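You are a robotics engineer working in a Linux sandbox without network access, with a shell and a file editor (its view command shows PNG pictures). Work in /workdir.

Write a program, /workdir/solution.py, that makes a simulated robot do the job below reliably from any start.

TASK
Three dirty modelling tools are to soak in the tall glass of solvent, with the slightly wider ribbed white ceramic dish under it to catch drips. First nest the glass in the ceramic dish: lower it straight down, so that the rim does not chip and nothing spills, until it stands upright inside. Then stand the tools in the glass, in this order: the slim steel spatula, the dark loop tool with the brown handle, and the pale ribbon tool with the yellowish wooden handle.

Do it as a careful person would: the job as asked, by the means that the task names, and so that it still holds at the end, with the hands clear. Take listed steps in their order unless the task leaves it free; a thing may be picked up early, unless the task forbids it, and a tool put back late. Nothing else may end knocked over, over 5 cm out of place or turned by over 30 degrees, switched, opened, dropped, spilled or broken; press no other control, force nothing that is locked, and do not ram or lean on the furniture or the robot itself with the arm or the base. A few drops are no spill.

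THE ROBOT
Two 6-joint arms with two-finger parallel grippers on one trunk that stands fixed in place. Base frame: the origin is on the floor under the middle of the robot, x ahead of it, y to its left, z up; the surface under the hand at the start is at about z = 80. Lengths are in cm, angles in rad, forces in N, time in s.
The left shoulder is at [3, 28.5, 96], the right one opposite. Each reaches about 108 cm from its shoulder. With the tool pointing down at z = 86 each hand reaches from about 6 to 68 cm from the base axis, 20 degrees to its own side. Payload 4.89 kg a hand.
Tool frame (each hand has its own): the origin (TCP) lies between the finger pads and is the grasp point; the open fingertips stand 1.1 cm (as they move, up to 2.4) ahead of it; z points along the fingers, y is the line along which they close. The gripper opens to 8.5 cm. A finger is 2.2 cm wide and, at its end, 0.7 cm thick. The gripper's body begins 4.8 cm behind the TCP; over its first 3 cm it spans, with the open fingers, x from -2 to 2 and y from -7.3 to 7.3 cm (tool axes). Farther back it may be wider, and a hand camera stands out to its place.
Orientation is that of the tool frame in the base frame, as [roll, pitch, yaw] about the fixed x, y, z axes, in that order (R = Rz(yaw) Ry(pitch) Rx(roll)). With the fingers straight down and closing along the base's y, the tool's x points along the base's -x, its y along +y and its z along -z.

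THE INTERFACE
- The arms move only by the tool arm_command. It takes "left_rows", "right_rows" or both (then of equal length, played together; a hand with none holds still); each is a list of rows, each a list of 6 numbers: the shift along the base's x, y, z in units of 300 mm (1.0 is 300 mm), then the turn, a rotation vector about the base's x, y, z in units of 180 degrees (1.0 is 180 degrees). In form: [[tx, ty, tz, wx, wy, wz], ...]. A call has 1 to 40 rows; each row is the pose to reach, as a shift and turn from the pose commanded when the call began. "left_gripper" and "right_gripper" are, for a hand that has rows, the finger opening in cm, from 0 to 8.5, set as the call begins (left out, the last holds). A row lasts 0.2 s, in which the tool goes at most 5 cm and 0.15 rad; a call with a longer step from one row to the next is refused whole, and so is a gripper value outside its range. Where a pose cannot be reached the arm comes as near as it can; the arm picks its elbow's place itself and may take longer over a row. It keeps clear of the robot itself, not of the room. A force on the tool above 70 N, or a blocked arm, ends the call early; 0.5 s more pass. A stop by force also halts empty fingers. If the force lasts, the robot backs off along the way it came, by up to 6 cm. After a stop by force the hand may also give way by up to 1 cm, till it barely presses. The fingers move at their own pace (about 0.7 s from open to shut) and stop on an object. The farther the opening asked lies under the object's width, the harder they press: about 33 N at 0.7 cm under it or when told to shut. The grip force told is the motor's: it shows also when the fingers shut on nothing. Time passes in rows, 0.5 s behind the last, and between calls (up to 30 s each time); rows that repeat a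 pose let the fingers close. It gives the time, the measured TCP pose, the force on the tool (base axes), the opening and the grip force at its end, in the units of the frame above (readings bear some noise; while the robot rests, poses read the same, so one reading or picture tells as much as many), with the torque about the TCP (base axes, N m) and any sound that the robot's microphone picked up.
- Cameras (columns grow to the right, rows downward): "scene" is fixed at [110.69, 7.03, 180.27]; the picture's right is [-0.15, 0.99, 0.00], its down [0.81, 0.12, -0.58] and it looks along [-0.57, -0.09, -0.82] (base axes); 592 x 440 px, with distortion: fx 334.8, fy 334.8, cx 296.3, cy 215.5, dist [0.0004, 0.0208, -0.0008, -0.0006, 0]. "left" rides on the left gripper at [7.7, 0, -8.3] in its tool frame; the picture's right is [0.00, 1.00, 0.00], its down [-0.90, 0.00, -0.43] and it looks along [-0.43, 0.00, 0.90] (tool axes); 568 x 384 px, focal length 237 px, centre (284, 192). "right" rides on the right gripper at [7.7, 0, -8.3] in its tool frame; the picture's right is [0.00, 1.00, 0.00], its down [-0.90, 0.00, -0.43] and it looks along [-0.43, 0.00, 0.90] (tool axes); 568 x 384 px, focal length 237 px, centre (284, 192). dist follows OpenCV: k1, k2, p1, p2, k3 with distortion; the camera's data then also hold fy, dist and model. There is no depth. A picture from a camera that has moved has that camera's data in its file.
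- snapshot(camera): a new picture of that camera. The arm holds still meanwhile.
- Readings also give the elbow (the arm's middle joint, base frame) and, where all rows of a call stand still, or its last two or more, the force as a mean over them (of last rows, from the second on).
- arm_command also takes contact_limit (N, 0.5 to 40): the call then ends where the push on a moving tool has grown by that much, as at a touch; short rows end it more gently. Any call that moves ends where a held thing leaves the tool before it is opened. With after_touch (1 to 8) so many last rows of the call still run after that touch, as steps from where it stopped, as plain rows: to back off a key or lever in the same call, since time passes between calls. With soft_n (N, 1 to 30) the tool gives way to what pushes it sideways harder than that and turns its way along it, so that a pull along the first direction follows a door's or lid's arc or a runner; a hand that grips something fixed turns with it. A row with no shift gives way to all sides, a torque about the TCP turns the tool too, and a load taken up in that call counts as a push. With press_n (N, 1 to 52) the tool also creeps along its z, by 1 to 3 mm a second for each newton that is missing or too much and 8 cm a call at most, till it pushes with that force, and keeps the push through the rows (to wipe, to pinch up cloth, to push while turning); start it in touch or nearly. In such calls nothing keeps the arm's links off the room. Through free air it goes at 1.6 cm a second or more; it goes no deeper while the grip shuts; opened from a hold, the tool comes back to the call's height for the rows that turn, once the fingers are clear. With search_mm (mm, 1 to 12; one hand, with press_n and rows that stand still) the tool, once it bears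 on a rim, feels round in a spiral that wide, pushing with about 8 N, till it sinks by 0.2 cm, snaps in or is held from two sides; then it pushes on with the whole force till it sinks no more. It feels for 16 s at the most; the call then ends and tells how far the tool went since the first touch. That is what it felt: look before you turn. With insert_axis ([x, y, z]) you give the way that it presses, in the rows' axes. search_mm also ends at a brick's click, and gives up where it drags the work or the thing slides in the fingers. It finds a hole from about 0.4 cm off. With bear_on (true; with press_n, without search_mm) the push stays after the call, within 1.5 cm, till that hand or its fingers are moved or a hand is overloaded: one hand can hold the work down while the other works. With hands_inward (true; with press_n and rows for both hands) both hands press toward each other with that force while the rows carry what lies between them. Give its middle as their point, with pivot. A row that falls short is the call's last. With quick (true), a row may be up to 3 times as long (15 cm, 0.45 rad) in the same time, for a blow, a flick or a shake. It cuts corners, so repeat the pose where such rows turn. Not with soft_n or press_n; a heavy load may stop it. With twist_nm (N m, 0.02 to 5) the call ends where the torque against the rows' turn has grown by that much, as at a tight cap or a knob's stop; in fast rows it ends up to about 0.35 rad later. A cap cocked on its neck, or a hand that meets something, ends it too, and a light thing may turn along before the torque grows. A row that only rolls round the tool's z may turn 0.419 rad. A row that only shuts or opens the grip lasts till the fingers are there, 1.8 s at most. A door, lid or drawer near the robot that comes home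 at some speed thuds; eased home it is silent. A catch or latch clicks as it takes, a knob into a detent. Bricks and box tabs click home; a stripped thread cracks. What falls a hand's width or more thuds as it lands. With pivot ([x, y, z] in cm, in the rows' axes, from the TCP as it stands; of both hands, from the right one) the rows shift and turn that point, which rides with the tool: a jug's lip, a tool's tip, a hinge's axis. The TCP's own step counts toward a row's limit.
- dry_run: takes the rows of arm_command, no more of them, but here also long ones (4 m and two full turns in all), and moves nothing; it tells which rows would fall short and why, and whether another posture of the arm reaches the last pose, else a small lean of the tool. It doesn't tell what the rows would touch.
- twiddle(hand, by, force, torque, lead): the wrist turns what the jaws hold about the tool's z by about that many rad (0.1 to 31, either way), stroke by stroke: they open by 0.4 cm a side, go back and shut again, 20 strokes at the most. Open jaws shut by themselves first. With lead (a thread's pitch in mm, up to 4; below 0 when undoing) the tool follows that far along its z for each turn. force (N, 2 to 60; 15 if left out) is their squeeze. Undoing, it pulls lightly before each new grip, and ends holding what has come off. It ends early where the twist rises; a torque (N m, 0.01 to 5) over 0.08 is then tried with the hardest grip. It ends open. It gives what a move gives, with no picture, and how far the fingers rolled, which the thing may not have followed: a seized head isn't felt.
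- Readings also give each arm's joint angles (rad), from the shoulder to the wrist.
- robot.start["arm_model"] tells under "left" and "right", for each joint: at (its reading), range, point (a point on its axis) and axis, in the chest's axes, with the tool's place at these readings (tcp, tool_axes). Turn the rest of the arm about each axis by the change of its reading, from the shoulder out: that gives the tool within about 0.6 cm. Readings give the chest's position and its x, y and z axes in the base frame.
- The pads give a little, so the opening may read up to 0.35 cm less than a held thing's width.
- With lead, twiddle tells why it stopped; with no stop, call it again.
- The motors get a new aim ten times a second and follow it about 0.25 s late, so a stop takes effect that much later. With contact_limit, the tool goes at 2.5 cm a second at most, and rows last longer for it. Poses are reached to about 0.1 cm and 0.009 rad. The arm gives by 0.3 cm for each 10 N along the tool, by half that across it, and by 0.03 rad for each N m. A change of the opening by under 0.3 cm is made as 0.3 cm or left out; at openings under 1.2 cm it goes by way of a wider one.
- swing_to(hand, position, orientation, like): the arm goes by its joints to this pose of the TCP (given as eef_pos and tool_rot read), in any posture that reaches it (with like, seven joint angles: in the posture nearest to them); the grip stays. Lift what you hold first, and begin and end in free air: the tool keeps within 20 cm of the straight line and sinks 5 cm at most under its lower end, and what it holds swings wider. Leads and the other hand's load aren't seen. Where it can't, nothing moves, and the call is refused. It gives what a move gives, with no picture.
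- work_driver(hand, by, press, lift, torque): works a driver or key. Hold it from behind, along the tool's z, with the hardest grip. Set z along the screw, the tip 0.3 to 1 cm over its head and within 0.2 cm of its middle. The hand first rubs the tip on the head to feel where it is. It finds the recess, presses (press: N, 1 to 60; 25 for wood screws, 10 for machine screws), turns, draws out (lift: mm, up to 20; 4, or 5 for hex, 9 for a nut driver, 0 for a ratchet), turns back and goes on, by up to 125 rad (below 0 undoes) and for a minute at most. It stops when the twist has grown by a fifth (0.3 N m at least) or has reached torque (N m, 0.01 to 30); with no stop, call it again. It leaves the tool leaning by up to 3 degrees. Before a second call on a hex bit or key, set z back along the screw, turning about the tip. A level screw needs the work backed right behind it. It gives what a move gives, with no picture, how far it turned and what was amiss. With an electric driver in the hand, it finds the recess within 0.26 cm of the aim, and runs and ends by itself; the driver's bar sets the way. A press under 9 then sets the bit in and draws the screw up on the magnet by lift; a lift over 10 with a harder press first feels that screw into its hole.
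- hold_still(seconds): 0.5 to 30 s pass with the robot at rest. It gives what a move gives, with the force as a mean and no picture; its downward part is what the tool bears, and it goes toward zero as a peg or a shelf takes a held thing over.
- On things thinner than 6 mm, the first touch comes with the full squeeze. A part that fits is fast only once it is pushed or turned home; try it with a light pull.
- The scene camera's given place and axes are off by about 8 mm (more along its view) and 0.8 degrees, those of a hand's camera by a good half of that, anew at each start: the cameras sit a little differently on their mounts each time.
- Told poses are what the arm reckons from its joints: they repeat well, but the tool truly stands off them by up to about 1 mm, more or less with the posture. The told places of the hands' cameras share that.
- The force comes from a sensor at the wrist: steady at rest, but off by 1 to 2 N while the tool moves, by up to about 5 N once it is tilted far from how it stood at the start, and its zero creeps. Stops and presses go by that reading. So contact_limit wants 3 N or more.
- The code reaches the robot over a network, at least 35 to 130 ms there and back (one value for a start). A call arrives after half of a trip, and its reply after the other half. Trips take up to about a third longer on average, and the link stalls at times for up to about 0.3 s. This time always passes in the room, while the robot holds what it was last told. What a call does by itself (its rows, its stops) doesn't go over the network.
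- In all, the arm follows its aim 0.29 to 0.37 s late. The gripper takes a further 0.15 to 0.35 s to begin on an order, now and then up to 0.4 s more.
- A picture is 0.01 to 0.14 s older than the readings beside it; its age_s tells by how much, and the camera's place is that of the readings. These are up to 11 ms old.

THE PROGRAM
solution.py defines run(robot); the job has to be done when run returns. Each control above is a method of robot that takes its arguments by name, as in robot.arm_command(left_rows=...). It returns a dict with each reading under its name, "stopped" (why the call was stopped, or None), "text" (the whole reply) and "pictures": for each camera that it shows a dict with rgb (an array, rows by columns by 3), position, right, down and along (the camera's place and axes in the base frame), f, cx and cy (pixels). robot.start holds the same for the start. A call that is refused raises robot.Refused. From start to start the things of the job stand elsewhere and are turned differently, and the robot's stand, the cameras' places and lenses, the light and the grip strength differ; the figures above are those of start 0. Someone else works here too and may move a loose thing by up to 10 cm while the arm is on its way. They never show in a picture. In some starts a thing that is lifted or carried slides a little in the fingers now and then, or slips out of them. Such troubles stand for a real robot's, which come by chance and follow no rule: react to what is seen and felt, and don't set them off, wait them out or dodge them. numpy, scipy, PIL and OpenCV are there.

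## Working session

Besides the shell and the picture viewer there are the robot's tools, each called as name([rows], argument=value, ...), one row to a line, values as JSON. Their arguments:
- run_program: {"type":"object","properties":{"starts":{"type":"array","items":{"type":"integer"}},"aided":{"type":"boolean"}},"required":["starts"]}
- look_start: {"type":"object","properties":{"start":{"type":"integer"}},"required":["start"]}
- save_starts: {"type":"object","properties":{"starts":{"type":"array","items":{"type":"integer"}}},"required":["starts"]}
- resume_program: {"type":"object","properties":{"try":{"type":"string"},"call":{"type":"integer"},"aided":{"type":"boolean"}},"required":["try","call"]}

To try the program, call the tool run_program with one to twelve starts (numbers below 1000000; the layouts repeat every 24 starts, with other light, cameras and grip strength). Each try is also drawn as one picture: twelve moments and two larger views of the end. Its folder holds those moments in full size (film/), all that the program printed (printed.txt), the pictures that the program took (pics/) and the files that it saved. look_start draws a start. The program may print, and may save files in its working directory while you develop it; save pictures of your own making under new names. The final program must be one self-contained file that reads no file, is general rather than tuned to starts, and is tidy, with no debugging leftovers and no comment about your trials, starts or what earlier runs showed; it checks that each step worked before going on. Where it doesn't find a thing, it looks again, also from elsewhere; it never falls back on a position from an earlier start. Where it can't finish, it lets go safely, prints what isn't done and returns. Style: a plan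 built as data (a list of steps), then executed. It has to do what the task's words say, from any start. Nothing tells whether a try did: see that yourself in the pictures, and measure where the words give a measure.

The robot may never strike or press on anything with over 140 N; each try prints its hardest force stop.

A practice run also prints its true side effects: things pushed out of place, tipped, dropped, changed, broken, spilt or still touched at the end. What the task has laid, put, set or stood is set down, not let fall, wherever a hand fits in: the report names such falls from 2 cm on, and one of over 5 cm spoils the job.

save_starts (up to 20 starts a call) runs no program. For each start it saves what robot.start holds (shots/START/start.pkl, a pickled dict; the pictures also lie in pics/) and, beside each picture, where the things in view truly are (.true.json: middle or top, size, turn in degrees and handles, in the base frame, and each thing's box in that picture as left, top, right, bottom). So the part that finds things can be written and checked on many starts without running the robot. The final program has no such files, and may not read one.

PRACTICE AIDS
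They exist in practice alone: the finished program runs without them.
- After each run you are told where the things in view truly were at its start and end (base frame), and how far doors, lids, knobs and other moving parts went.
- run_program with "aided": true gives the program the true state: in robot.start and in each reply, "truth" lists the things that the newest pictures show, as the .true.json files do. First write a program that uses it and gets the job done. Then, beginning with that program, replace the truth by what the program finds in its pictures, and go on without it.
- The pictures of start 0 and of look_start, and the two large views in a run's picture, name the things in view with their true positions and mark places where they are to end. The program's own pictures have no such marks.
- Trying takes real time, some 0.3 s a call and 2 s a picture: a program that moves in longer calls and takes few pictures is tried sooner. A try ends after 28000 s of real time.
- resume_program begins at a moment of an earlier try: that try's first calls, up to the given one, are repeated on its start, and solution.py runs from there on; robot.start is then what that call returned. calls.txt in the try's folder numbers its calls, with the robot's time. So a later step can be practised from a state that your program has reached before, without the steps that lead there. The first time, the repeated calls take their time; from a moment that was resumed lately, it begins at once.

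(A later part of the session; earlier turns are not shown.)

```bash
cd /workdir && cat src/h_job.py
```

```text
# ---------------------------------------------------------------- the job

# Passes of a hand over the bench: from, to, pictures, the camera's side (degrees), the fingers' slant in x and y.
SURVEY = {
    "right": (((66, -10, 125), (54, -10, 125), 3, 50, (0.9, 0.5)),
              ((82, -22, 125), (58, -22, 125), 4, 70, (0.6, 1.0)),
              ((66, -42, 119), (56, -42, 119), 2, 125, (0.25, -0.1)),
              ((40, -28, 118), (32, -42, 118), 2, 180, (0, 0)),
              ((33, -20, 118), (40, -6, 118), 2, 180, (0, 0))),
    "left": (((32, 40, 118), (40, 28, 118), 2, 180, (0, 0)),
             ((33, 18, 118), (40, 6, 118), 2, 180, (0, 0)),
             ((58, 4, 124), (58, 22, 124), 3, -50, (0.9, -0.3)),
             ((70, 24, 122), (84, 24, 122), 3, -60, (0.55, -0.6)),
             ((88, 32, 125), (66, 32, 125), 4, -75, (0.4, -1.0)),
             ((66, 44, 119), (52, 44, 119), 3, 235, (0.25, 0.1)))}
PARKING = {"left": (38.0, 50.0, 120.0), "right": (38.0, -50.0, 120.0)}
WORK_AREA = (20.0, -50.0), (116.0, 60.0)
STANDING_SEEN = 0.45
GLASS_WIDTHS, GLASS_SQUEEZE = (5.7, 6.7), 5.2


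def ring(centre, radius):
    return centre + radius * SPOKES[::12]


def slanting(side, elevation):
    """A dislike for view directions that are not from this side and height, and for those that cast a shadow."""
    wish = unit(side * [1, 1, 0]) * np.cos(elevation) + UP * np.sin(elevation)
    return lambda directions: (2.5 * np.linalg.norm(directions - wish, axis=1) + 4 * np.abs(directions[:, 2] - wish[2])
                               + 25 * np.maximum(directions[:, 2] - 0.9, 0))


def afresh(dislike, target, earlier):
    """A dislike for view directions that also shuns those of earlier pictures."""
    taken = [unit(picture.position - target) for picture in earlier]
    return lambda directions: dislike(directions) + sum(
        8 * np.maximum(0.6 - np.linalg.norm(directions - direction, axis=1), 0) for direction in taken)


class Job:
    """The steps of the job, and what they learn along the way."""

    def __init__(self, robot):
        self.robot, self.body = robot, Body(robot)
        self.room = Room(self.body)
        self.cameras = {hand: Camera() for hand in HANDS}
        self.parked = {hand: self.body.arms[hand].solve(np.array(PARKING[hand]), leaning(np.pi))[0][0] for hand in HANDS}
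        self.surveyed = []        # the survey's pictures
        self.cloud = None         # the surface points that they show
        self.last_seen = {}       # tool: its rod where it lay when last seen, or where it left the hand
        self.missed = []          # hand poses at which a grasp came to nothing

    # ---- moving and looking

    def check(self, stopped):
        if stopped:
            raise Failed(stopped)

    def go(self, hand, goal, load=None, low=False):
        """Take a hand to a posture by a clear way; a load (a rod in the hand's frame) may be kept low."""
        on_hand = hand_balls(self.body.opening(hand), 2.0)
        if self.room.bench is None:
            path = self.body.arms[hand].poses(joint_line([self.body.joints(hand), goal]))
        elif load is None:
            path = self.room.route(hand, goal, on_hand)
        else:
            on_hand = np.vstack([on_hand, padded(load.balls(), 2.2)])
            path = self.room.route(hand, goal, on_hand, load.middle if low else None)
        self.check(self.body.follow(hand, path, 4.0 if load is None else 2.5))

    def go_to_pose(self, hand, pose, load=None, low=False):
        q, reached = self.body.arms[hand].solve(*pose)
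        if not reached[0]:
            raise Failed(f"the {hand} arm cannot reach {np.round(pose[0])}")
        self.go(hand, q[0], load, low)

    def park(self, hand):
        if travel(self.body.joints(hand), self.parked[hand]) > 2:
            self.go(hand, self.parked[hand])
        if self.body.opening(hand) < FULL_OPEN - 0.5:
            self.body.grip(hand, FULL_OPEN)

    def look(self, hand):
        balls = [np.column_stack([centres[0], radii]) for centres, radii in (
            self.body.arms[h].balls(self.body.joints(h), hand_balls(self.body.opening(h))) for h in HANDS)]
        return Picture(self.cameras[hand], self.robot.snapshot(camera=hand)["pictures"][hand], np.vstack(balls))

    def best_view(self, hand, points, distances, dislike, other_postures):
        """The cost and posture of the best view of the points; dislike rates the directions toward the camera."""
        views = [(np.inf, None)]
        for distance in distances:
            q, directions = self.room.viewpoints(hand, points, distance, other_postures)
            costs = dislike(directions) + strain(q) / 3 + travel(q, self.body.joints(hand)) / 120 + distance / 8
            views += zip(costs, q)
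        return min(views, key=lambda view: view[0])

    def watch(self, hand, points, distances, dislike, other_postures=None):
        """Bring a hand's camera to where it sees the points while the other arm goes through these postures."""
        postures = np.vstack([self.body.joints(other(hand)), *([] if other_postures is None else other_postures)])
        _, posture = self.best_view(hand, points, distances, dislike, postures)
        if posture is None:
            raise Failed(f"the {hand} camera finds no clear view")
        self.go(hand, posture)

    def photograph(self, points, distances, dislike, earlier=()):
        """A picture of the points, by whichever hand suits, from another side than the earlier ones."""
        dislike = afresh(dislike, np.mean(points, axis=0), earlier)
        views = {hand: self.best_view(hand, points, distances, dislike, self.parked[other(hand)]) for hand in HANDS}
        hand = min(HANDS, key=lambda h: views[h][0])
        if views[hand][1] is None:
            raise Failed(f"no camera can get a view of {np.round(np.mean(points, axis=0))}")
        self.park(other(hand))
        if self.body.opening(hand) < FULL_OPEN - 0.5:
            self.park(hand)
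        self.go(hand, views[hand][1])
        return self.look(hand)

    def look_round(self, points, distances, sides, elevation=1.0):
        """Pictures of the points from each of these sides, as far as they can be had."""
        pictures = []
        for side in sides:
            with contextlib.suppress(Failed):
                pictures.append(self.photograph(points, distances, slanting(side, elevation), pictures))
        return pictures

    def against_table(self, rim):
        """A dislike for directions that do not show a rim at a slant with the bare table behind it."""
        def dislike(directions):
            behind = ring(rim, 4.5) - (directions * (rim[2] - TABLE_Z) / directions[:, 2:])[:, None]
            bare = self.room.bench.covers(behind) & (self.room.bench.height(behind) < TABLE_Z + 0.3)
            return 5 * np.abs(directions[:, 2] - 0.85) + 4 * (1 - bare.mean(axis=1))
        return dislike

    # ---- surveying

    def survey_pictures(self):
        pictures, shift = [], self.room.random.uniform(-1.5, 1.5, 3) * [1, 1, 0]
        self.park("left")
        for hand, passes in SURVEY.items():
            for first, last, count, side, slant in passes:
                for p in np.linspace(first, last, count) + shift:
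                    self.go_to_pose(hand, (p, aimed([*slant, -1], heading(np.radians(side)))))
                    pictures.append(self.look(hand))
            self.park(hand)
        return pictures

    def survey(self):
        """Calibrate the cameras, find the glass and the dish, and map the bench."""
        pictures = self.survey_pictures()
        calibrate(pictures, list(self.cameras.values()))
        balance_colours(pictures, list(self.cameras.values()))
        for vessel in GLASS, DISH:
            rim = find_rim(pictures, vessel, TABLE_Z + vessel.height)
            if rim is None:
                raise Failed(f"the {vessel.name} is nowhere to be seen")
            self.room.rims[vessel] = rim
        self.surveyed, self.cloud = pictures, surface_points(pictures)
        self.map_bench()

    def map_bench(self):
        """Map the bench without the glass and the dish, whose places are kept apart."""
        for rim in self.room.rims.values():
            self.cloud = self.cloud[np.linalg.norm(self.cloud[:, :2] - rim[:2], axis=1) > DISH.radius + 2.5]
        self.room.bench = Bench(self.cloud)

    # ---- the glass and the dish

    def sight(self, vessel, pictures, reach=13.0):
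        """Take the vessel's place from these pictures, if they show it near where it was."""
        known = self.room.rims[vessel]
        rim = find_rim(pictures, vessel, known[2], known, (reach, reach))
        if rim is not None:
            self.room.rims[vessel] = rim
            return True
        rim, score = fit_rim(pictures, vessel, known)
        return score > 0.7 * RIM_SEEN and np.linalg.norm(rim - known) < 0.4

    def locate(self, vessel):
        """Look for a vessel from one side after another, in ever wider bounds."""
        pictures = []
        for reach in 13.0, 13.0, 20.0, 35.0, 50.0:
            known = self.room.rims[vessel]
            pictures.append(self.photograph(ring(known, 5), (22 + reach / 2,), self.against_table(known), pictures))
            if self.sight(vessel, pictures, reach):
                return
        raise Failed(f"the {vessel.name} is nowhere to be seen")

    def confirm(self, vessel, watcher, tolerance):
        """Make sure by the watching hand's camera that the vessel still stands about where it did."""
        known, pictures = self.room.rims[vessel], [self.look(watcher)]
        while not self.sight(vessel, pictures):
            if len(pictures) == 3:
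                raise Failed(f"the {vessel.name} is not where it was")
            self.watch(watcher, ring(known, 5), (28, 36), afresh(self.against_table(known), known, pictures))
            pictures.append(self.look(watcher))
        if np.linalg.norm(self.room.rims[vessel] - known) > tolerance:
            raise Failed(f"the {vessel.name} has been moved")
        return pictures

    def nest_glass(self):
        rims = self.room.rims
        self.locate(DISH)
        self.locate(GLASS)
        self.map_bench()
        if np.linalg.norm((rims[GLASS] - rims[DISH])[:2]) > DISH.radius - GLASS.radius:
            self.move_glass(plan_glass(self.room, self.parked))
        self.check_nested(self.look_into_glass())

    def move_glass(self, plan):
        rims = self.room.rims
        hand, watcher = plan.hand, other(plan.hand)
        at_glass, at_dish = (self.body.arms[hand].solve(*map(np.array, zip(*poses)))[0]
                             for poses in plan.way(rims[GLASS], rims[DISH]))
        self.park(hand)
        self.watch(watcher, ring(rims[GLASS], 5), (26, 32, 40), self.against_table(rims[GLASS]), at_glass[:2])
        self.take_glass(plan)
        try:
            lifted = rims[DISH] + UP * (GLASS.height + 1)
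            self.watch(watcher, np.vstack([ring(rims[DISH], 5), ring(lifted, 3.5)]), (28, 34, 42),
                       self.against_table(lifted), np.vstack([at_glass, at_dish]))
            self.carry_glass(plan)
        finally:
            self.set_down_glass(plan)

    def take_glass(self, plan):
        """Slide the open hand round the glass, looking again at each stage, and grip it."""
        hand, watcher, rims = plan.hand, other(plan.hand), self.room.rims
        start = plan.clear_of(rims[GLASS], plan.pick)
        self.go_to_pose(hand, start)
        try:
            for share, tolerance in (0.7, 1.5), (0.0, 0.8):
                self.confirm(GLASS, watcher, tolerance)
                p, R = plan.at(rims[GLASS], plan.pick)
                if self.body.feel(hand, p + share * (plan.clear_of(p, R)[0] - p), R, step=0.45):
                    raise Failed("the hand met something on its way round the glass")
            self.confirm(GLASS, watcher, 0.8)
            if not GLASS_WIDTHS[0] < self.body.grip(hand, GLASS_SQUEEZE) < GLASS_WIDTHS[1]:
                raise Failed("the fingers did not close on the glass")
        except Failed:
            self.body.grip(hand, FULL_OPEN)
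            self.body.move(hand, *start, step=1.5)
            raise

    def carry_glass(self, plan):
        """Bring the held glass low over the table to the dish, then over its rim until it hangs over the middle."""
        hand, watcher, rims = plan.hand, other(plan.hand), self.room.rims
        self.confirm(DISH, watcher, 2.0)
        glass = rims[GLASS]
        way = [self.body.pose(hand), plan.at(glass, plan.pick, CARRY_HEIGHT), plan.beside(glass, rims[DISH], CARRY_HEIGHT)]
        self.check(self.body.follow(hand, through(way), 1.2))
        rim = self.held_rim(plan, self.confirm(DISH, watcher, 1.0))
        way = [self.body.pose(hand), plan.beside(glass, rims[DISH], OVER_DISH + GLASS.height - plan.height - rim[2])]
        way.append((np.r_[rims[DISH][:2] - rim[:2], way[1][0][2]], plan.place))
        self.check(self.body.follow(hand, through(way), 1.0))
        rim = self.held_rim(plan, self.confirm(DISH, watcher, 1.0))
        self.check(self.body.move(hand, np.r_[rims[DISH][:2] - rim[:2], self.body.pose(hand)[0][2]], step=0.3))

    def held_rim(self, plan, pictures):
        """Where the held glass's rim is, from the hand."""
        p = self.body.pose(plan.hand)[0]
        pictures = pictures + [self.look(plan.hand)]
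        fits = [fit_rim(pictures, GLASS, p + UP * (GLASS.height - plan.height - slid), True) for slid in (0, 1, 2)]
        rim, score = max(fits, key=lambda fit: fit[1])
        if score < 0.6 * RIM_SEEN or np.linalg.norm((rim - p)[:2]) > 1.0:
            raise Failed("the glass does not hang upright in the hand")
        return rim - p

    def set_down_glass(self, plan):
        """Lower the glass straight down until it stands, let go and draw the hand back."""
        hand = plan.hand
        p, R = self.body.pose(hand)
        if self.body.opening(hand) > GLASS_WIDTHS[0]:
            self.body.feel(hand, plan.at(p, R, -0.5)[0], step=0.2)
        self.body.grip(hand, FULL_OPEN)
        p = self.body.pose(hand)[0]
        in_dish = np.linalg.norm((p - self.room.rims[DISH])[:2]) < DISH.radius
        self.room.rims[GLASS] = np.r_[p[:2], TABLE_Z + GLASS.height + DISH.floor * in_dish]
        self.body.move(hand, *plan.clear_of(p, R, p[2] - TABLE_Z - plan.height), step=1.0)

    def look_into_glass(self):
        rim = self.room.rims[GLASS]
        sides = np.roll(SPOKES, self.room.random.integers(len(SPOKES)), axis=0)[::16]
        pictures = self.look_round(np.vstack([ring(rim, 3.5), rim - UP * 12]), (24, 30), sides, 0.75)
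        if len(pictures) < 2 or not (self.sight(GLASS, pictures) and self.sight(DISH, pictures)):
            raise Failed("the glass and the dish are not to be seen where they were")
        return pictures

    def check_nested(self, pictures):
        rims = self.room.rims
        rim, _ = fit_rim(pictures, GLASS, rims[GLASS], True)
        if np.linalg.norm((rim - rims[DISH])[:2]) > 1.4 or abs(rim[2] - TABLE_Z - DISH.floor - GLASS.height) > 0.7:
            raise Failed("the glass does not stand upright in the dish")

    # ---- finding a tool

    def examine(self, guess):
        """Look closely at a likely place from three sides, and fit the tool to what is there or near by."""
        tool, side = guess.tool, np.cross(UP, guess.axis)
        points = guess.at(np.array([0, 0.5, 1]) * tool.length) + UP * 0.5
        pictures = self.look_round(points, (21, 26, 32), (side, -guess.axis, -side))
        if len(pictures) < 2:
            return replace(guess, score=0.0)
        rods = [guess, *distinct(spotted(pictures, self.room.bench, tool, guess.middle, 13.0), 3)]
        return max((refined(pictures, rod) for rod in rods), key=self.merit)

    def merit(self, rod):
        """How sure a match is; 1 is sure enough. It counts for more where the survey showed nothing like it."""
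        nearest = sorted(self.surveyed, key=lambda picture: np.linalg.norm(picture.position - rod.middle))
        showing = [picture for picture in nearest if picture.sample(picture.grey, rod.at(np.arange(12)))[1].all()
                   and self.room.bench.in_sight(picture.position, rod.middle[None] + UP).all()][:4]
        before = fit_rod(showing, rod, np.cross(UP, rod.axis), 4.0, (0, 0.1, 0, 0, 0)).score if showing else rod.score
        return (rod.score + 0.8 * max(0.0, 0.7 * rod.score - before)) / rod.tool.sure

    def guesses(self, tool):
        """Likely places of a tool: where it was last and round there, then by the survey, then by a new one."""
        def overview(pictures, count):
            view = top_view(pictures, bench, *WORK_AREA)
            return [laid_on(bench, rod) for rod in lying_candidates(*view, tool, count, True)]

        bench = self.room.bench
        if tool not in self.last_seen:
            self.last_seen[tool] = overview(self.surveyed, 1)[0]
        last = laid_on(bench, self.last_seen[tool])
        yield last
        pictures = self.look_round(ring(last.middle + UP * 3, 4), (34, 42), SPOKES[::16])
        rods = distinct(spotted(pictures, bench, tool, last.middle, 24.0), 8)
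        yield from sorted(rods, key=self.merit, reverse=True)[:3]
        yield from overview(self.surveyed, 3)
        yield from sorted(overview(self.survey_pictures(), 12), key=self.merit, reverse=True)[:4]

    def find_tool(self, tool):
        for guess in self.guesses(tool):
            rod = self.examine(guess)
            merit = self.merit(rod)
            if merit > 0.75 and (merit < 1 or np.linalg.norm(rod.middle - guess.middle) > 4):
                rod = self.examine(rod)
            if self.merit(rod) >= 1:
                self.last_seen[tool] = rod
                return rod
        raise Failed(f"the {tool.name} is nowhere to be seen")

    # ---- standing a tool in the glass

    def stand_tool(self, tool):
        if self.left_at_glass(tool) and self.stands(tool):
            return
        self.bring(plan_grasp(self.room, self.find_tool(tool), self.parked, self.missed))
        if not self.stands(tool):
            raise Failed(f"the {tool.name} is not to be seen in the glass")

    def left_at_glass(self, tool):
        return tool in self.last_seen and np.linalg.norm((self.last_seen[tool].middle - self.room.rims[GLASS])[:2]) < 8

    def stands(self, tool):
        """Whether the tool is seen in the nested glass along with the earlier ones; their places are kept."""
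        pictures = self.look_into_glass()
        self.check_nested(pictures)
        rim = self.room.rims[GLASS]
        rods = standing_in(pictures, rim, [*self.room.standing, tool])
        if min(rod.score for rod in rods.values()) < STANDING_SEEN:
            return False
        self.room.standing = {tool: replace(rod, butt=rod.butt - rim) for tool, rod in rods.items()}
        return True

    def bring(self, grasp):
        """Take a tool from where it lies into the glass; if that cannot be done, lay it on the table."""
        hand, tool = grasp.hand, grasp.rod.tool
        self.park(other(hand))
        held = self.pick_up(grasp)
        try:
            self.check(self.body.move(hand, self.body.pose(hand)[0] + UP * LOW_CARRY, step=1.0))
            if grasp.makeshift:
                raise Failed(f"the {tool.name} has to be laid out for a better grip")
            self.carry_tool(hand, held)
            self.insert(hand, held)
        except Failed:
            self.last_seen[tool] = held.carried(*self.body.pose(hand))
            if self.holds(hand, tool):
                self.lay_down(hand, held)
            raise

    def holds(self, hand, tool):
        return tool.widths[0] < self.body.opening(hand) < tool.widths[1]

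    def pick_up(self, grasp):
        """Close in on a lying tool, looking again at each stage; give the tool as the hand then holds it."""
        hand, tool, seen = grasp.hand, grasp.rod.tool, grasp.rod.score
        self.go_to_pose(hand, grasp.approach[0])
        self.body.grip(hand, grasp.opening)
        try:
            for stage in 1, 2:
                rod = fit_rod([self.look(hand)], grasp.rod, np.cross(UP, grasp.rod.axis), grasp.grip,
                              (0.15, 0.15, 0, 0.02, 0))
                if rod.score < 0.45 * seen and not grasp.makeshift:
                    raise Failed(f"the {tool.name} is no longer where it was")
                if rod.score > 0.6 * seen:
                    grasp = replace(grasp, rod=rod)
                if self.body.feel(hand, *grasp.approach[stage], step=0.45) and stage == 1:
                    raise Failed(f"the hand met something on its way to the {tool.name}")
            self.body.feel(hand, grasp.pose[0] - UP * 1.2, step=0.12)
            self.body.grip(hand, 0.0)
            if not self.holds(hand, tool):
                raise Failed(f"the fingers did not close on the {tool.name}")
        except Failed:
            self.missed.append(grasp.pose)
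            self.body.grip(hand, grasp.opening)
            self.body.follow(hand, through([self.body.pose(hand), *grasp.approach[1::-1]]), 1.5)
            raise
        return grasp.held(*self.body.pose(hand))

    def carry_tool(self, hand, held):
        """Bring the tool low to the table by the glass, then raise it over the glass in the other hand's view."""
        watcher, room = other(hand), self.room
        plan = plan_insertion(room, hand, held, self.parked[watcher])
        postures = self.body.arms[hand].solve(plan.p + np.outer([0, plan.hover], UP), [plan.R] * 2)[0]
        p, R = plan_laying(room, hand, held, self.parked, postures[1])
        self.go_to_pose(hand, (p + UP * LOW_CARRY, R), held, low=True)
        rim, side = room.rims[GLASS], plan.R[:, 1]
        backdrop = self.against_table(rim + UP * 8)
        self.watch(watcher, np.vstack([ring(rim, 3), rim + UP * 14]), (24, 29, 36),
                   lambda directions: backdrop(directions) - 3 * np.abs(directions @ side),
                   np.vstack([postures, joint_line([self.body.joints(hand), postures[1]], 0.4)]))
        self.sight(GLASS, [self.look(watcher)])
        plan = plan_insertion(room, hand, held)
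        self.go_to_pose(hand, plan.pose(plan.hover), held)

    def insert(self, hand, held):
        """Lower the held tool into the glass until it stands on the floor, and let it go."""
        watcher, room, tool = other(hand), self.room, held.tool
        blocked = []
        for _ in range(4):
            pictures = [self.look(hand), self.look(watcher)]
            if not self.holds(hand, tool):
                raise Failed(f"the {tool.name} has slipped out of the hand")
            held = in_fingers(pictures, held, (PAD_CORNER - held.butt) @ held.axis, *self.body.pose(hand))
            if not self.sight(GLASS, pictures):
                self.confirm(GLASS, watcher, np.inf)
            plan = plan_insertion(room, hand, held, None, blocked)
            self.go_to_pose(hand, plan.pose(plan.hover), held)
            lowest = max(plan.least, -1.2)
            if not self.body.feel(hand, *plan.pose(max(lowest, 0) + 1.5), step=0.45):
                self.body.feel(hand, *plan.pose(lowest), step=0.12)
            self.last_seen[tool] = held.carried(*self.body.pose(hand))
            self.look(hand), self.look(watcher)  #DEV
            done = not self.holds(hand, tool) or self.body.pose(hand)[0][2] - plan.p[2] < max(lowest + 0.5, 1.7)
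            if done:
                self.body.grip(hand, tool.release)
            self.check(self.body.move(hand, *plan.pose(plan.hover), step=1.0))
            if done:
                return
            blocked.append(self.last_seen[tool].tip)
        raise Failed(f"the {tool.name} does not go down into the glass")

    def lay_down(self, hand, held):
        """Put a held tool down on the bare table, or else on whatever is under it, and let it go."""
        with contextlib.suppress(Failed):
            self.park(other(hand))
            p, R = plan_laying(self.room, hand, held, self.parked)
            self.go_to_pose(hand, (p + UP * LOW_CARRY, R), held, low=True)
        if self.holds(hand, held.tool):
            self.body.feel(hand, np.r_[self.body.pose(hand)[0][:2], TABLE_Z], step=0.25)
        self.last_seen[held.tool] = held.carried(*self.body.pose(hand))
        self.body.grip(hand, TOOL_OPENING)
        self.body.move(hand, self.body.pose(hand)[0] + UP * 6, step=1.5)

    # ---- finishing

    def withdraw(self):
        for hand in HANDS:
            self.park(hand)


PLAN = [
    ("survey the bench", Job.survey, (), 2),
    ("nest the glass in the dish", Job.nest_glass, (), 5),
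    ("stand the steel spatula in the glass", Job.stand_tool, (SPATULA,), 6),
    ("stand the dark loop tool in the glass", Job.stand_tool, (LOOP_TOOL,), 6),
    ("stand the pale ribbon tool in the glass", Job.stand_tool, (RIBBON_TOOL,), 6),
    ("take the hands clear", Job.withdraw, (), 2),
]


def run(robot):
    job = Job(robot)
    for index, (aim, step, arguments, attempts) in enumerate(PLAN):
        for _ in range(attempts):
            try:
                step(job, *arguments)
                break
            except Failed as trouble:
                print(f"Trying to {aim}: {trouble}.")
        else:
            with contextlib.suppress(Failed):
                job.withdraw()
            print("Not done: " + "; ".join(entry[0] for entry in PLAN[index:]) + ".")
            return
    print("Done: the glass stands in the dish with the three tools in it.")
```

```bash
cd /workdir && cat src/c_cam.py src/d_ring.py src/e_map.py devwrap.py
```

```text
# ---------------------------------------------------------------- the hand cameras

CAMERA_AT = np.array([7.7, 0.0, -8.3])       # in the tool frame
CAMERA_AXES = unit([[0, 1, 0], [-0.9026, 0, -0.4305], [-0.4305, 0, 0.9026]]).T
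BENCH_COLOUR = np.array([150.0, 105.0, 55.0])


class Camera:
    """What the survey learns of a hand's camera: how it sits (turn, then shift) and its colour cast."""

    def __init__(self):
        self.mount = np.zeros(6)
        self.cast = np.ones(3)


class Picture:
    """A hand camera's picture, with a mask (free) of where the robot is not in the way."""

    def __init__(self, camera, data, robot_balls):
        self.camera, self.mount = camera, camera.mount
        self.rgb = np.asarray(data["rgb"])[..., :3].astype(np.float32)
        self.told_axes = np.column_stack([data["right"], data["down"], data["along"]])
        self.told_position = np.array(data["position"], float)
        self.f, self.centre = data["f"], np.array([data["cx"], data["cy"]]) - 0.5
        self.grey = self.rgb @ np.float32([0.3, 0.5, 0.2])
        self.robot_balls = robot_balls
        self.free = self.clear_of(robot_balls, 0.3 if self.mount.any() else 0.9)

    @property
    def axes(self):
        return self.told_axes @ turn(self.mount[:3])

    @property
    def position(self):
        return self.told_position + self.told_axes @ self.mount[3:]

    def tones(self):
        """Lightness (as a logarithm), redness and yellowness of each pixel."""
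        red, green, blue = np.moveaxis(self.rgb / self.camera.cast, -1, 0)
        total = red + green + blue + 15
        return np.float32(np.stack([np.log(total), (red - green) / total, (green - blue) / total], axis=-1))

    def rays(self, pixels):
        local = (np.asarray(pixels, float) - self.centre) / self.f
        return unit(np.concatenate([local, np.ones_like(local[..., :1])], axis=-1)) @ self.axes.T

    def project(self, points):
        local = (points - self.position) @ self.axes
        return self.centre + self.f * local[..., :2] / np.maximum(local[..., 2:], 1e-3)

    def on_level(self, pixels, z):
        """Where the pixels' rays meet the height z."""
        rays = self.rays(pixels)
        reach = (z - self.position[2]) / np.minimum(rays[..., 2], -1e-3)
        return self.position + rays * reach[..., None]

    def clear_of(self, balls, margin):
        """A mask of the pixels that show none of these balls."""
        height, width = self.grey.shape
        rays = self.rays(np.stack(np.meshgrid(np.arange(0.5, width, 2), np.arange(0.5, height, 2)), axis=-1))
        offsets, radii = balls[:, :3] - self.position, balls[:, 3] + margin
        gaps = np.linalg.norm(offsets, axis=1)
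        ahead = offsets @ self.axes[:, 2] > radii
        hit = rays.astype(np.float32) @ offsets[ahead].T.astype(np.float32) > np.sqrt(gaps[ahead] ** 2 - radii[ahead] ** 2)
        return cv2.resize((~hit.any(axis=-1)).astype(np.uint8), (width, height), interpolation=cv2.INTER_NEAREST)

    def sample(self, image, points):
        """The image's values at these places in the room, and where the picture does show them."""
        pixels = self.project(points).reshape(-1, 2)
        rows = np.resize(pixels, (len(pixels) // 1024 + 1, 1024, 2)).astype(np.float32)
        values = cv2.remap(image, rows, None, cv2.INTER_LINEAR, borderMode=cv2.BORDER_REPLICATE)
        seen = cv2.remap(self.free, rows, None, cv2.INTER_NEAREST)
        shape = points.shape[:-1]
        return (values.reshape(-1, *image.shape[2:])[:len(pixels)].reshape(shape + image.shape[2:]),
                seen.ravel()[:len(pixels)].reshape(shape) > 0)


def crossing(a, pixels_a, b, pixels_b):
    """Where the rays of two pictures pass each other, and by how many pixels they miss."""
    u, v, base = a.rays(pixels_a), b.rays(pixels_b), b.position - a.position
    normal = np.cross(u, v)
    square = np.sum(normal ** 2, axis=1) + 1e-9
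    s, t = (np.sum(np.cross(base, ray) * normal, axis=1) / square for ray in (v, u))
    points = (a.position + s[:, None] * u + b.position + t[:, None] * v) / 2
    return points, a.f * (normal @ base) / np.sqrt(square) / np.maximum((s + t) / 2, 1.0)


def calibrate(pictures, cameras):
    """Refine both cameras' mounts so that rays to the same marks meet, and the table is flat."""
    sift = cv2.SIFT_create(1500, contrastThreshold=0.012, enable_precise_upscale=True)
    marks = [sift.detectAndCompute(np.uint8(255 * (p.grey / 255) ** 0.7), cv2.erode(p.free, np.ones((9, 9))))
             for p in pictures]
    pairs = []
    for (a, (keys_a, traits_a)), (b, (keys_b, traits_b)) in itertools.combinations(zip(pictures, marks), 2):
        if not 6 < np.linalg.norm(a.position - b.position) < 50 or min(len(keys_a), len(keys_b)) < 20:
            continue
        matches = [m for m, n in cv2.BFMatcher().knnMatch(traits_a, traits_b, k=2) if m.distance < 0.75 * n.distance]
        if len(matches) < 15:
            continue
        in_a = np.array([keys_a[m.queryIdx].pt for m in matches])
        in_b = np.array([keys_b[m.trainIdx].pt for m in matches])
        points, miss = crossing(a, in_a, b, in_b)
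        good = (np.abs(miss) < 9) & (points[:, 2] > TABLE_Z - 4) & (points[:, 2] < TABLE_Z + 32)
        pairs.append((a, in_a[good], b, in_b[good]))
    if sum(len(pair[1]) for pair in pairs) < 200:
        raise Failed("the survey pictures share too few marks to calibrate the cameras")

    def errors(x, on_table):
        for camera, values in zip(cameras, x.reshape(2, 6)):
            camera.mount[:] = values * np.repeat([0.01, 0.5], 3)
        points, miss = (np.concatenate(part) for part in zip(*(crossing(*pair) for pair in pairs)))
        return np.r_[miss, 1.5 * (points[on_table, 2] - TABLE_Z), 0.5 * x], points

    x, on_table = np.zeros(12), []
    for tolerance in (2.0, 0.6, 0.4):
        x = optimize.least_squares(lambda v: errors(v, on_table)[0], x, loss="cauchy", f_scale=tolerance,
                                   max_nfev=15).x
        on_table = np.abs(errors(x, on_table)[1][:, 2] - TABLE_Z) < 0.7
    for picture in pictures:
        picture.free = picture.clear_of(picture.robot_balls, 0.3)


def balance_colours(pictures, cameras):
    """Take each camera's colour cast from how it shows the bare table in front of the robot."""
    table = level_grid((25, -40), (50, 40), 1.0, TABLE_Z)
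    for camera in cameras:
        samples = [p.sample(p.rgb, table) for p in pictures if p.camera is camera]
        colours = np.vstack([values[seen] for values, seen in samples])
        cast = np.median(colours / (colours.sum(axis=1, keepdims=True) + 1), axis=0) / BENCH_COLOUR
        camera.cast = cast / cast.mean()


# ---------------------------------------------------------------- finding the glass and the dish

@dataclass(frozen=True)
class Vessel:
    """A round vessel, known by its rim: a dark (-1) or bright (+1) line in one colour channel."""
    name: str
    height: float
    radius: float
    rim_radius: float
    rim_flank: float
    channel: int
    polarity: int
    backdrop: float       # the rim shows only against ground that is lighter (or darker) than this
    floor: float


GLASS = Vessel("glass", 14.9, 3.2, 3.11, 0.32, 0, -1, 35, 1.3)
DISH = Vessel("dish", 4.6, 4.5, 4.28, 0.45, 2, 1, 240, 0.8)
GLASS_BORE = 2.85
RIM_SEEN = 0.5
SPOKES = np.array([heading(a) for a in np.linspace(0, 2 * np.pi, 48, endpoint=False)])


def rim_strength(inside, on, outside):
    return np.tanh(np.clip(on - np.maximum(inside, outside), -0.05, None) / 0.2)


def rim_image(picture, vessel):
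    return vessel.polarity * np.log(picture.rgb[..., vessel.channel] + 15)


def rim_score(picture, vessel, centres):
    """How well the picture shows a rim round each centre (0 to 1), and how much of it is in view."""
    points = np.asarray(centres)[..., None, :] + vessel.rim_radius * SPOKES
    flanks = vessel.rim_flank * unit(np.cross(np.cross(UP, SPOKES), points - picture.position))
    values, seen = picture.sample(rim_image(picture, vessel), np.array([points - flanks, points, points + flanks]))
    seen = seen.all(axis=0) & (np.maximum(values[0], values[2]) < vessel.polarity * np.log(vessel.backdrop + 15))
    strength = rim_strength(*values) * seen
    return strength.sum(axis=-1) / np.maximum(seen.sum(axis=-1), len(SPOKES) / 2), seen.mean(axis=-1)


def rim_map(picture, vessel, grid, cell):
    """rim_score for a whole level grid at once."""
    values, seen = picture.sample(rim_image(picture, vessel), grid)
    values[~seen] = np.nan
    total, count = np.zeros((2, *values.shape), np.float32)
    for spoke in SPOKES[::2]:
        strength = rim_strength(*(
            cv2.warpAffine(values, np.float32([[1, 0, -r * spoke[1] / cell], [0, 1, -r * spoke[0] / cell]]),
                           values.shape[::-1], borderValue=np.nan)
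            for r in vessel.rim_radius + vessel.rim_flank * np.array([-1, 0, 1])))
        total += np.nan_to_num(strength)
        count += np.isfinite(strength)
    return total / np.maximum(count, 20)


def fit_rim(pictures, vessel, near, free_height=False):
    """The rim's centre that suits these pictures best, and its score."""
    def score(centres):
        marks = np.array([rim_score(p, vessel, centres) for p in pictures])
        return (marks[:, 0] * marks[:, 1]).sum(axis=0) / np.maximum(marks[:, 1].sum(axis=0), 0.5)

    centre = climb(score, near, (0.15, 0.15, 0.25 * free_height))
    return centre, float(score(centre))


def find_rim(pictures, vessel, z, near=(38.0, -8.0), reach=(26.0, 52.0)):
    """The centre of the vessel's rim at height z, or None if these pictures do not show it."""
    cell, margin = 0.15, np.add(reach, vessel.radius + 1)
    grid = level_grid(near[:2] - margin, near[:2] + margin, cell, z)
    maps = np.array([rim_map(p, vessel, grid, cell) for p in pictures])
    ranked = np.sort([cv2.dilate(m, np.ones((3, 3))) for m in maps], axis=0)
    votes = cv2.GaussianBlur(ranked[-3:].mean(axis=0), (0, 0), 1.0)
    peak = np.unravel_index(np.argmax(votes), votes.shape)
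    showing = [p for p, m in zip(pictures, maps) if cv2.dilate(m, np.ones((5, 5)))[peak] > 0.7 * RIM_SEEN]
    if not showing:
        return None
    centre, score = fit_rim(showing, vessel, grid[peak])
    return centre if score > RIM_SEEN else None


# ---------------------------------------------------------------- the shape of the bench

SWEEP = np.arange(TABLE_Z - 1.5, TABLE_Z + 34, 0.5)


def sweep(picture, partners):
    """Surface points for every other pixel (NaN where unsure), from the height at which pictures agree."""
    def texture(p):
        image = np.log(cv2.GaussianBlur(p.grey, (0, 0), 0.9) + 10)
        return np.where(p.free > 0, image, np.nan).astype(np.float32)

    def mean(image):
        return cv2.sepFilter2D(image, -1, window, window)

    def lens(p):
        return np.array([[p.f, 0, p.centre[0]], [0, p.f, p.centre[1]], [0, 0, 1]]) @ p.axes.T

    window = np.float32([1, 2, 3, 3, 3, 2, 1]) / 15
    own = texture(picture)[::2, ::2]
    own_mean = mean(own)
    own_spread = mean(own * own) - own_mean ** 2
    to_rays = np.linalg.inv(lens(picture)) @ np.diag([2, 2, 1])
    agreement = np.empty((len(partners), len(SWEEP), *own.shape), np.float32)
    for row, partner in zip(agreement, partners):
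        image = texture(partner)
        for level, z in enumerate(SWEEP):
            plane = np.eye(3) + np.outer(picture.position - partner.position, UP) / (z - picture.position[2])
            warped = cv2.warpPerspective(image, lens(partner) @ plane @ to_rays, own.shape[::-1],
                                         flags=cv2.INTER_LINEAR | cv2.WARP_INVERSE_MAP, borderValue=np.nan)
            centre = mean(warped)
            spread = mean(warped * warped) - centre ** 2
            row[level] = (mean(warped * own) - centre * own_mean) / np.sqrt((spread + 5e-5) * (own_spread + 5e-5))
    score = np.sort(np.nan_to_num(agreement), axis=0)[-2:].mean(axis=0)
    best = np.clip(score.argmax(axis=0), 1, len(SWEEP) - 2)
    below, peak, above = (np.take_along_axis(score, best[None] + k, 0)[0] for k in (-1, 0, 1))
    z = SWEEP[best] + 0.25 * np.clip((above - below) / np.maximum(2 * peak - above - below, 1e-4), -1, 1)
    rival = np.where(np.abs(SWEEP[:, None, None] - z) > 2.5, score, -1).max(axis=0)
    pixels = 2.0 * np.stack(np.meshgrid(np.arange(own.shape[1]), np.arange(own.shape[0])), axis=-1)
    points = picture.on_level(pixels, z)
    points[(peak < 0.6) | (1 - peak > 0.7 * (1 - rival)) | (picture.rays(pixels)[..., 2] > -0.45)] = np.nan
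    return points


def surface_points(pictures):
    """The points on which the sweeps of several pictures agree."""
    def partners(p):
        rest = [o for o in pictures if np.linalg.norm(o.position - p.position) > 4]
        return sorted(rest, key=lambda o: np.linalg.norm(o.position - p.position))[:4]

    sweeps = [sweep(p, partners(p)) for p in pictures]
    cloud = []
    for picture, points in zip(pictures, sweeps):
        points = points[np.isfinite(points[..., 2])]
        votes = np.zeros(len(points))
        for witness, theirs in zip(pictures, sweeps):
            column, row = np.round(np.clip(witness.project(points) / 2, -1, 999)).astype(int).T
            inside = (column >= 0) & (row >= 0) & (column < theirs.shape[1]) & (row < theirs.shape[0])
            behind = np.full(len(points), np.nan)
            behind[inside] = points[inside, 2] - theirs[row[inside], column[inside], 2]
            votes += (np.abs(behind) < 0.7) - 0.5 * (behind > 2.5)
        cloud.append(points[votes >= 2])
    return np.vstack(cloud)


class Bench:
    """What things can lie on (a height map) and how far each place is from anything solid."""

    LOW, HIGH, CELL = np.array([12.0, -75.0, 78.0]), np.array([120.0, 80.0, 122.0]), 0.5

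    def __init__(self, cloud):
        shape = tuple(np.int32((self.HIGH - self.LOW) / self.CELL))
        counts = np.histogramdd(cloud, shape, list(zip(self.LOW, self.HIGH)))[0].astype(np.float32)
        heights = self.LOW[2] + self.CELL * (np.arange(shape[2]) + 0.5)
        self.ground, seen = self.lowest_layer(counts, heights)
        self.extent = ndimage.binary_fill_holes(cv2.morphologyEx(np.uint8(seen), cv2.MORPH_CLOSE, np.ones((25, 25))))
        above = heights - self.ground[..., None]
        raised = counts * (above > 1.8)
        clumps, _ = ndimage.label(ndimage.uniform_filter(raised, 3) * 27 > 2.5, np.ones((3, 3, 3)))
        tall = (np.bincount(clumps.ravel(), raised.ravel()) > 250)[clumps] & (clumps > 0) & (raised > 0)
        hanging = ndimage.maximum_filter1d(tall, 4, axis=2, origin=-2)
        self.free = ndimage.distance_transform_edt(~hanging & (above > 0), self.CELL).astype(np.float32)

    @staticmethod
    def lowest_layer(counts, heights):
        """The median height of the low points round each cell; gaps take after their neighbours."""
        low = np.cumsum(ndimage.uniform_filter(counts[..., heights < TABLE_Z + 10], (3, 3, 1)), axis=2)
        median = heights[0] + Bench.CELL * (np.clip(
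            (low[..., -1:] / 2 - low[..., :-1]) / (np.diff(low, axis=2) + 1e-6), 0, 1).sum(axis=2) + 0.5)
        seen = ndimage.binary_opening(low[..., -1] > 0.8, np.ones((3, 3)))
        nearest = ndimage.distance_transform_edt(~seen, return_distances=False, return_indices=True)
        ground = ndimage.median_filter(median[tuple(nearest)], 7)
        return np.where(ground < TABLE_Z + 0.6, TABLE_Z, ground), seen

    def cells(self, points):
        return np.moveaxis((points - self.LOW[:points.shape[-1]]) / self.CELL - 0.5, -1, 0)

    def height(self, points):
        points = np.asarray(points)
        return ndimage.map_coordinates(self.ground, self.cells(points[..., :2].reshape(-1, 2)),
                                       order=1, mode="nearest").reshape(points.shape[:-1])

    def covers(self, points):
        return ndimage.map_coordinates(self.extent, self.cells(points[..., :2]), order=0)

    def distance(self, points):
        inside = np.clip(points, self.LOW, self.HIGH)
        return np.hypot(ndimage.map_coordinates(self.free, self.cells(inside), order=1, mode="nearest") - self.CELL / 2,
                        points[..., 2] - inside[..., 2])

    def in_sight(self, eye, points):
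        """Whether nothing solid stands between the eye and each point."""
        toward = unit(eye - points)
        return np.all([self.distance(points + toward * reach) > 0.6 for reach in np.arange(3.0, 30.0, 2.0)], axis=0)


# ======== development wrapper (not part of the final program)
import pickle, time, traceback, builtins
np.set_printoptions(precision=2, suppress=True, linewidth=200)
_out = open('log.txt', 'w'); _log = []; _state = dict(job=None, stack=[], truth={}, t0=time.time())
def note(*a):
    j = _state['job']; _out.write('%5.0f %4.0f ' % (j.body.now['t'] if j else 0, time.time() - _state['t0']) + ' '.join(map(str, a)) + '\n'); _out.flush()
def print(*a):
    builtins.print(*a); note('PRINT', *a)
def _fmt(v):
    if isinstance(v, Rod): return 'Rod(%s butt %s tip %s %.2f)' % (v.tool.name[:6], v.butt, v.tip, v.score)
    if isinstance(v, (Tool, Vessel)): return v.name
    if isinstance(v, Insertion): return 'Ins(az %d tilt %d least %.2f)' % (np.degrees(np.arctan2(v.R[1, 0], v.R[0, 0])), np.degrees(np.arccos(-v.R[2, 2])), v.least)
    if isinstance(v, Grasp): return 'Grasp(%s %.1f lean %d twist %d)' % (v.hand, v.grip, round(np.degrees(v.lean)), round(np.degrees(v.twist))) + _fmt(v.rod)
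    if isinstance(v, GlassPlan): return 'GP(%s %.1f az %d %d)' % (v.hand, v.height, *[np.degrees(np.arctan2(R[1, 0], R[0, 0])) for R in (v.pick, v.place)])
    if isinstance(v, dict): return _fmt(list(v.values()))
    if isinstance(v, (tuple, list)): return '(' + ', '.join(_fmt(x) for x in v) + ')'
    if isinstance(v, float): return '%.2f' % v
    if isinstance(v, np.ndarray) and v.size > 6: return '[..]'
    return str(v)
def _trace(owner, name, show=True):
    f = owner[name] if isinstance(owner, dict) else getattr(owner, name)
    def g(*a, **k):
        _state['stack'].append(name)
        try:
            r = f(*a, **k)
            if show and not (name == 'fit_rod' and {'merit', 'examine', 'standing_in', 'in_fingers'} & set(_state['stack'])): note(' ' * len(_state['stack']), name, [x.name for x in a if isinstance(x, (Tool, Vessel))] or '', '->', _fmt(r), show(a) if callable(show) else '')
            return r
        finally: _state['stack'].pop()
    owner.__setitem__(name, g) if isinstance(owner, dict) else setattr(owner, name, g)
def _tr(name):
    t = _state['truth'].get(name); return 'TRUE %s yaw %s tilt %s z %s' % (t['centre'], t['yaw'], t['tilt'], t['foot_top_z']) if t else ''
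for _n in ('plan_glass', 'plan_grasp', 'plan_insertion', 'fit_rod', 'lying_candidates'): _trace(globals(), _n, _n != 'lying_candidates' and (_n != 'fit_rod' or (lambda a: '')))
for _n in ('survey_pictures', 'find_tool', 'pick_up', 'insert', 'take_glass', 'carry_glass', 'locate', 'check_nested', 'look_into_glass', 'merit', 'carry_tool', 'lay_down'):
    if hasattr(Job, _n): _trace(Job, _n, _n in ('pick_up', 'insert', 'carry_tool', 'lay_down'))
_trace(Job, 'examine', lambda a: ('guess', _fmt(a[1]), _tr(a[1].tool.name)))
_trace(globals(), 'plan_laying')
_trace(globals(), 'fit_rim', lambda a: [np.round(rim_score(p, a[1], a[2]), 2) for p in a[0]] if len(a) > 3 else ''); _trace(Job, 'held_rim'); _trace(globals(), 'in_fingers')
_trace(Job, 'sight', lambda a: (a[0].room.rims[a[1]], _tr('tall glass' if a[1] is GLASS else 'spirit dish')))
_trace(Job, 'stands', lambda a: _tr(a[1].name)); _trace(globals(), 'standing_in')
_trace(Body, 'feel', lambda a: (a[0].pose(a[1])[0] - a[2], a[0].now[a[1] + '_ft_force'], a[0].opening(a[1])))
_trace(Body, 'grip')
_command = Body.command
def _cmd(self, hand, rows, **o):
    r = _command(self, hand, rows, **o); _state['calls'] = _state.get('calls', 0) + 1
    if r and 'as was asked' not in r: note('STOP call', _state['calls'], hand, r, self.pose(hand)[0], self.opening(hand), self.now.get('sound'))
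    return r
Body.command = _cmd
_init = Job.__init__
def _new(self, robot):
    _init(self, robot); _state['job'] = self; snap = robot.snapshot
    class R:
        def snapshot(_, camera):
            x = snap(camera=camera); _state['calls'] = _state.get('calls', 0) + 1
            d = dict(x['pictures'][camera]); d['rgb'] = cv2.imencode('.png', np.asarray(d['rgb']))[1]
            tag = 'survey' if 'survey_pictures' in _state['stack'] and self.room.bench is None else '/'.join(_state['stack'])
            _log.append(dict(tag=tag, cam=camera, pic=d, now={k: v for k, v in self.body.now.items() if k not in ('pictures', 'arm_model', 'text', 'truth')}, truth=x.get('truth')))
            if tag != 'survey': note('    pic', len(_log) - 1, 'call', _state['calls'], camera, tag, self.body.pose(camera)[0])
            for t in x.get('truth') or []:
                o = _state['truth'].get(t['name'])
                if o and not t['name'].startswith(('clay cr', 'clay pe', 'clay co')) and np.linalg.norm(np.subtract(o['centre'], t['centre'])) > .25: note('      MOVED', t['name'], t['centre'], t.get('yaw'), t.get('tilt'), t.get('foot_top_z'))
                _state['truth'][t['name']] = t
            return x
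    self.robot = R()
Job.__init__ = _new
_run = run
def run(robot):
    try: _run(robot)
    except Exception: note(traceback.format_exc()); raise
    finally:
        j = _state['job']; pickle.dump(_log, open('log.pkl', 'wb'))
        pickle.dump({h: c.mount for h, c in j.cameras.items()}, open('mounts.pkl', 'wb'))
        if j.room.bench: pickle.dump({k: (v.astype(np.float16) if k == 'free' else v) for k, v in j.room.bench.__dict__.items()}, open('bench.pkl', 'wb'))
```

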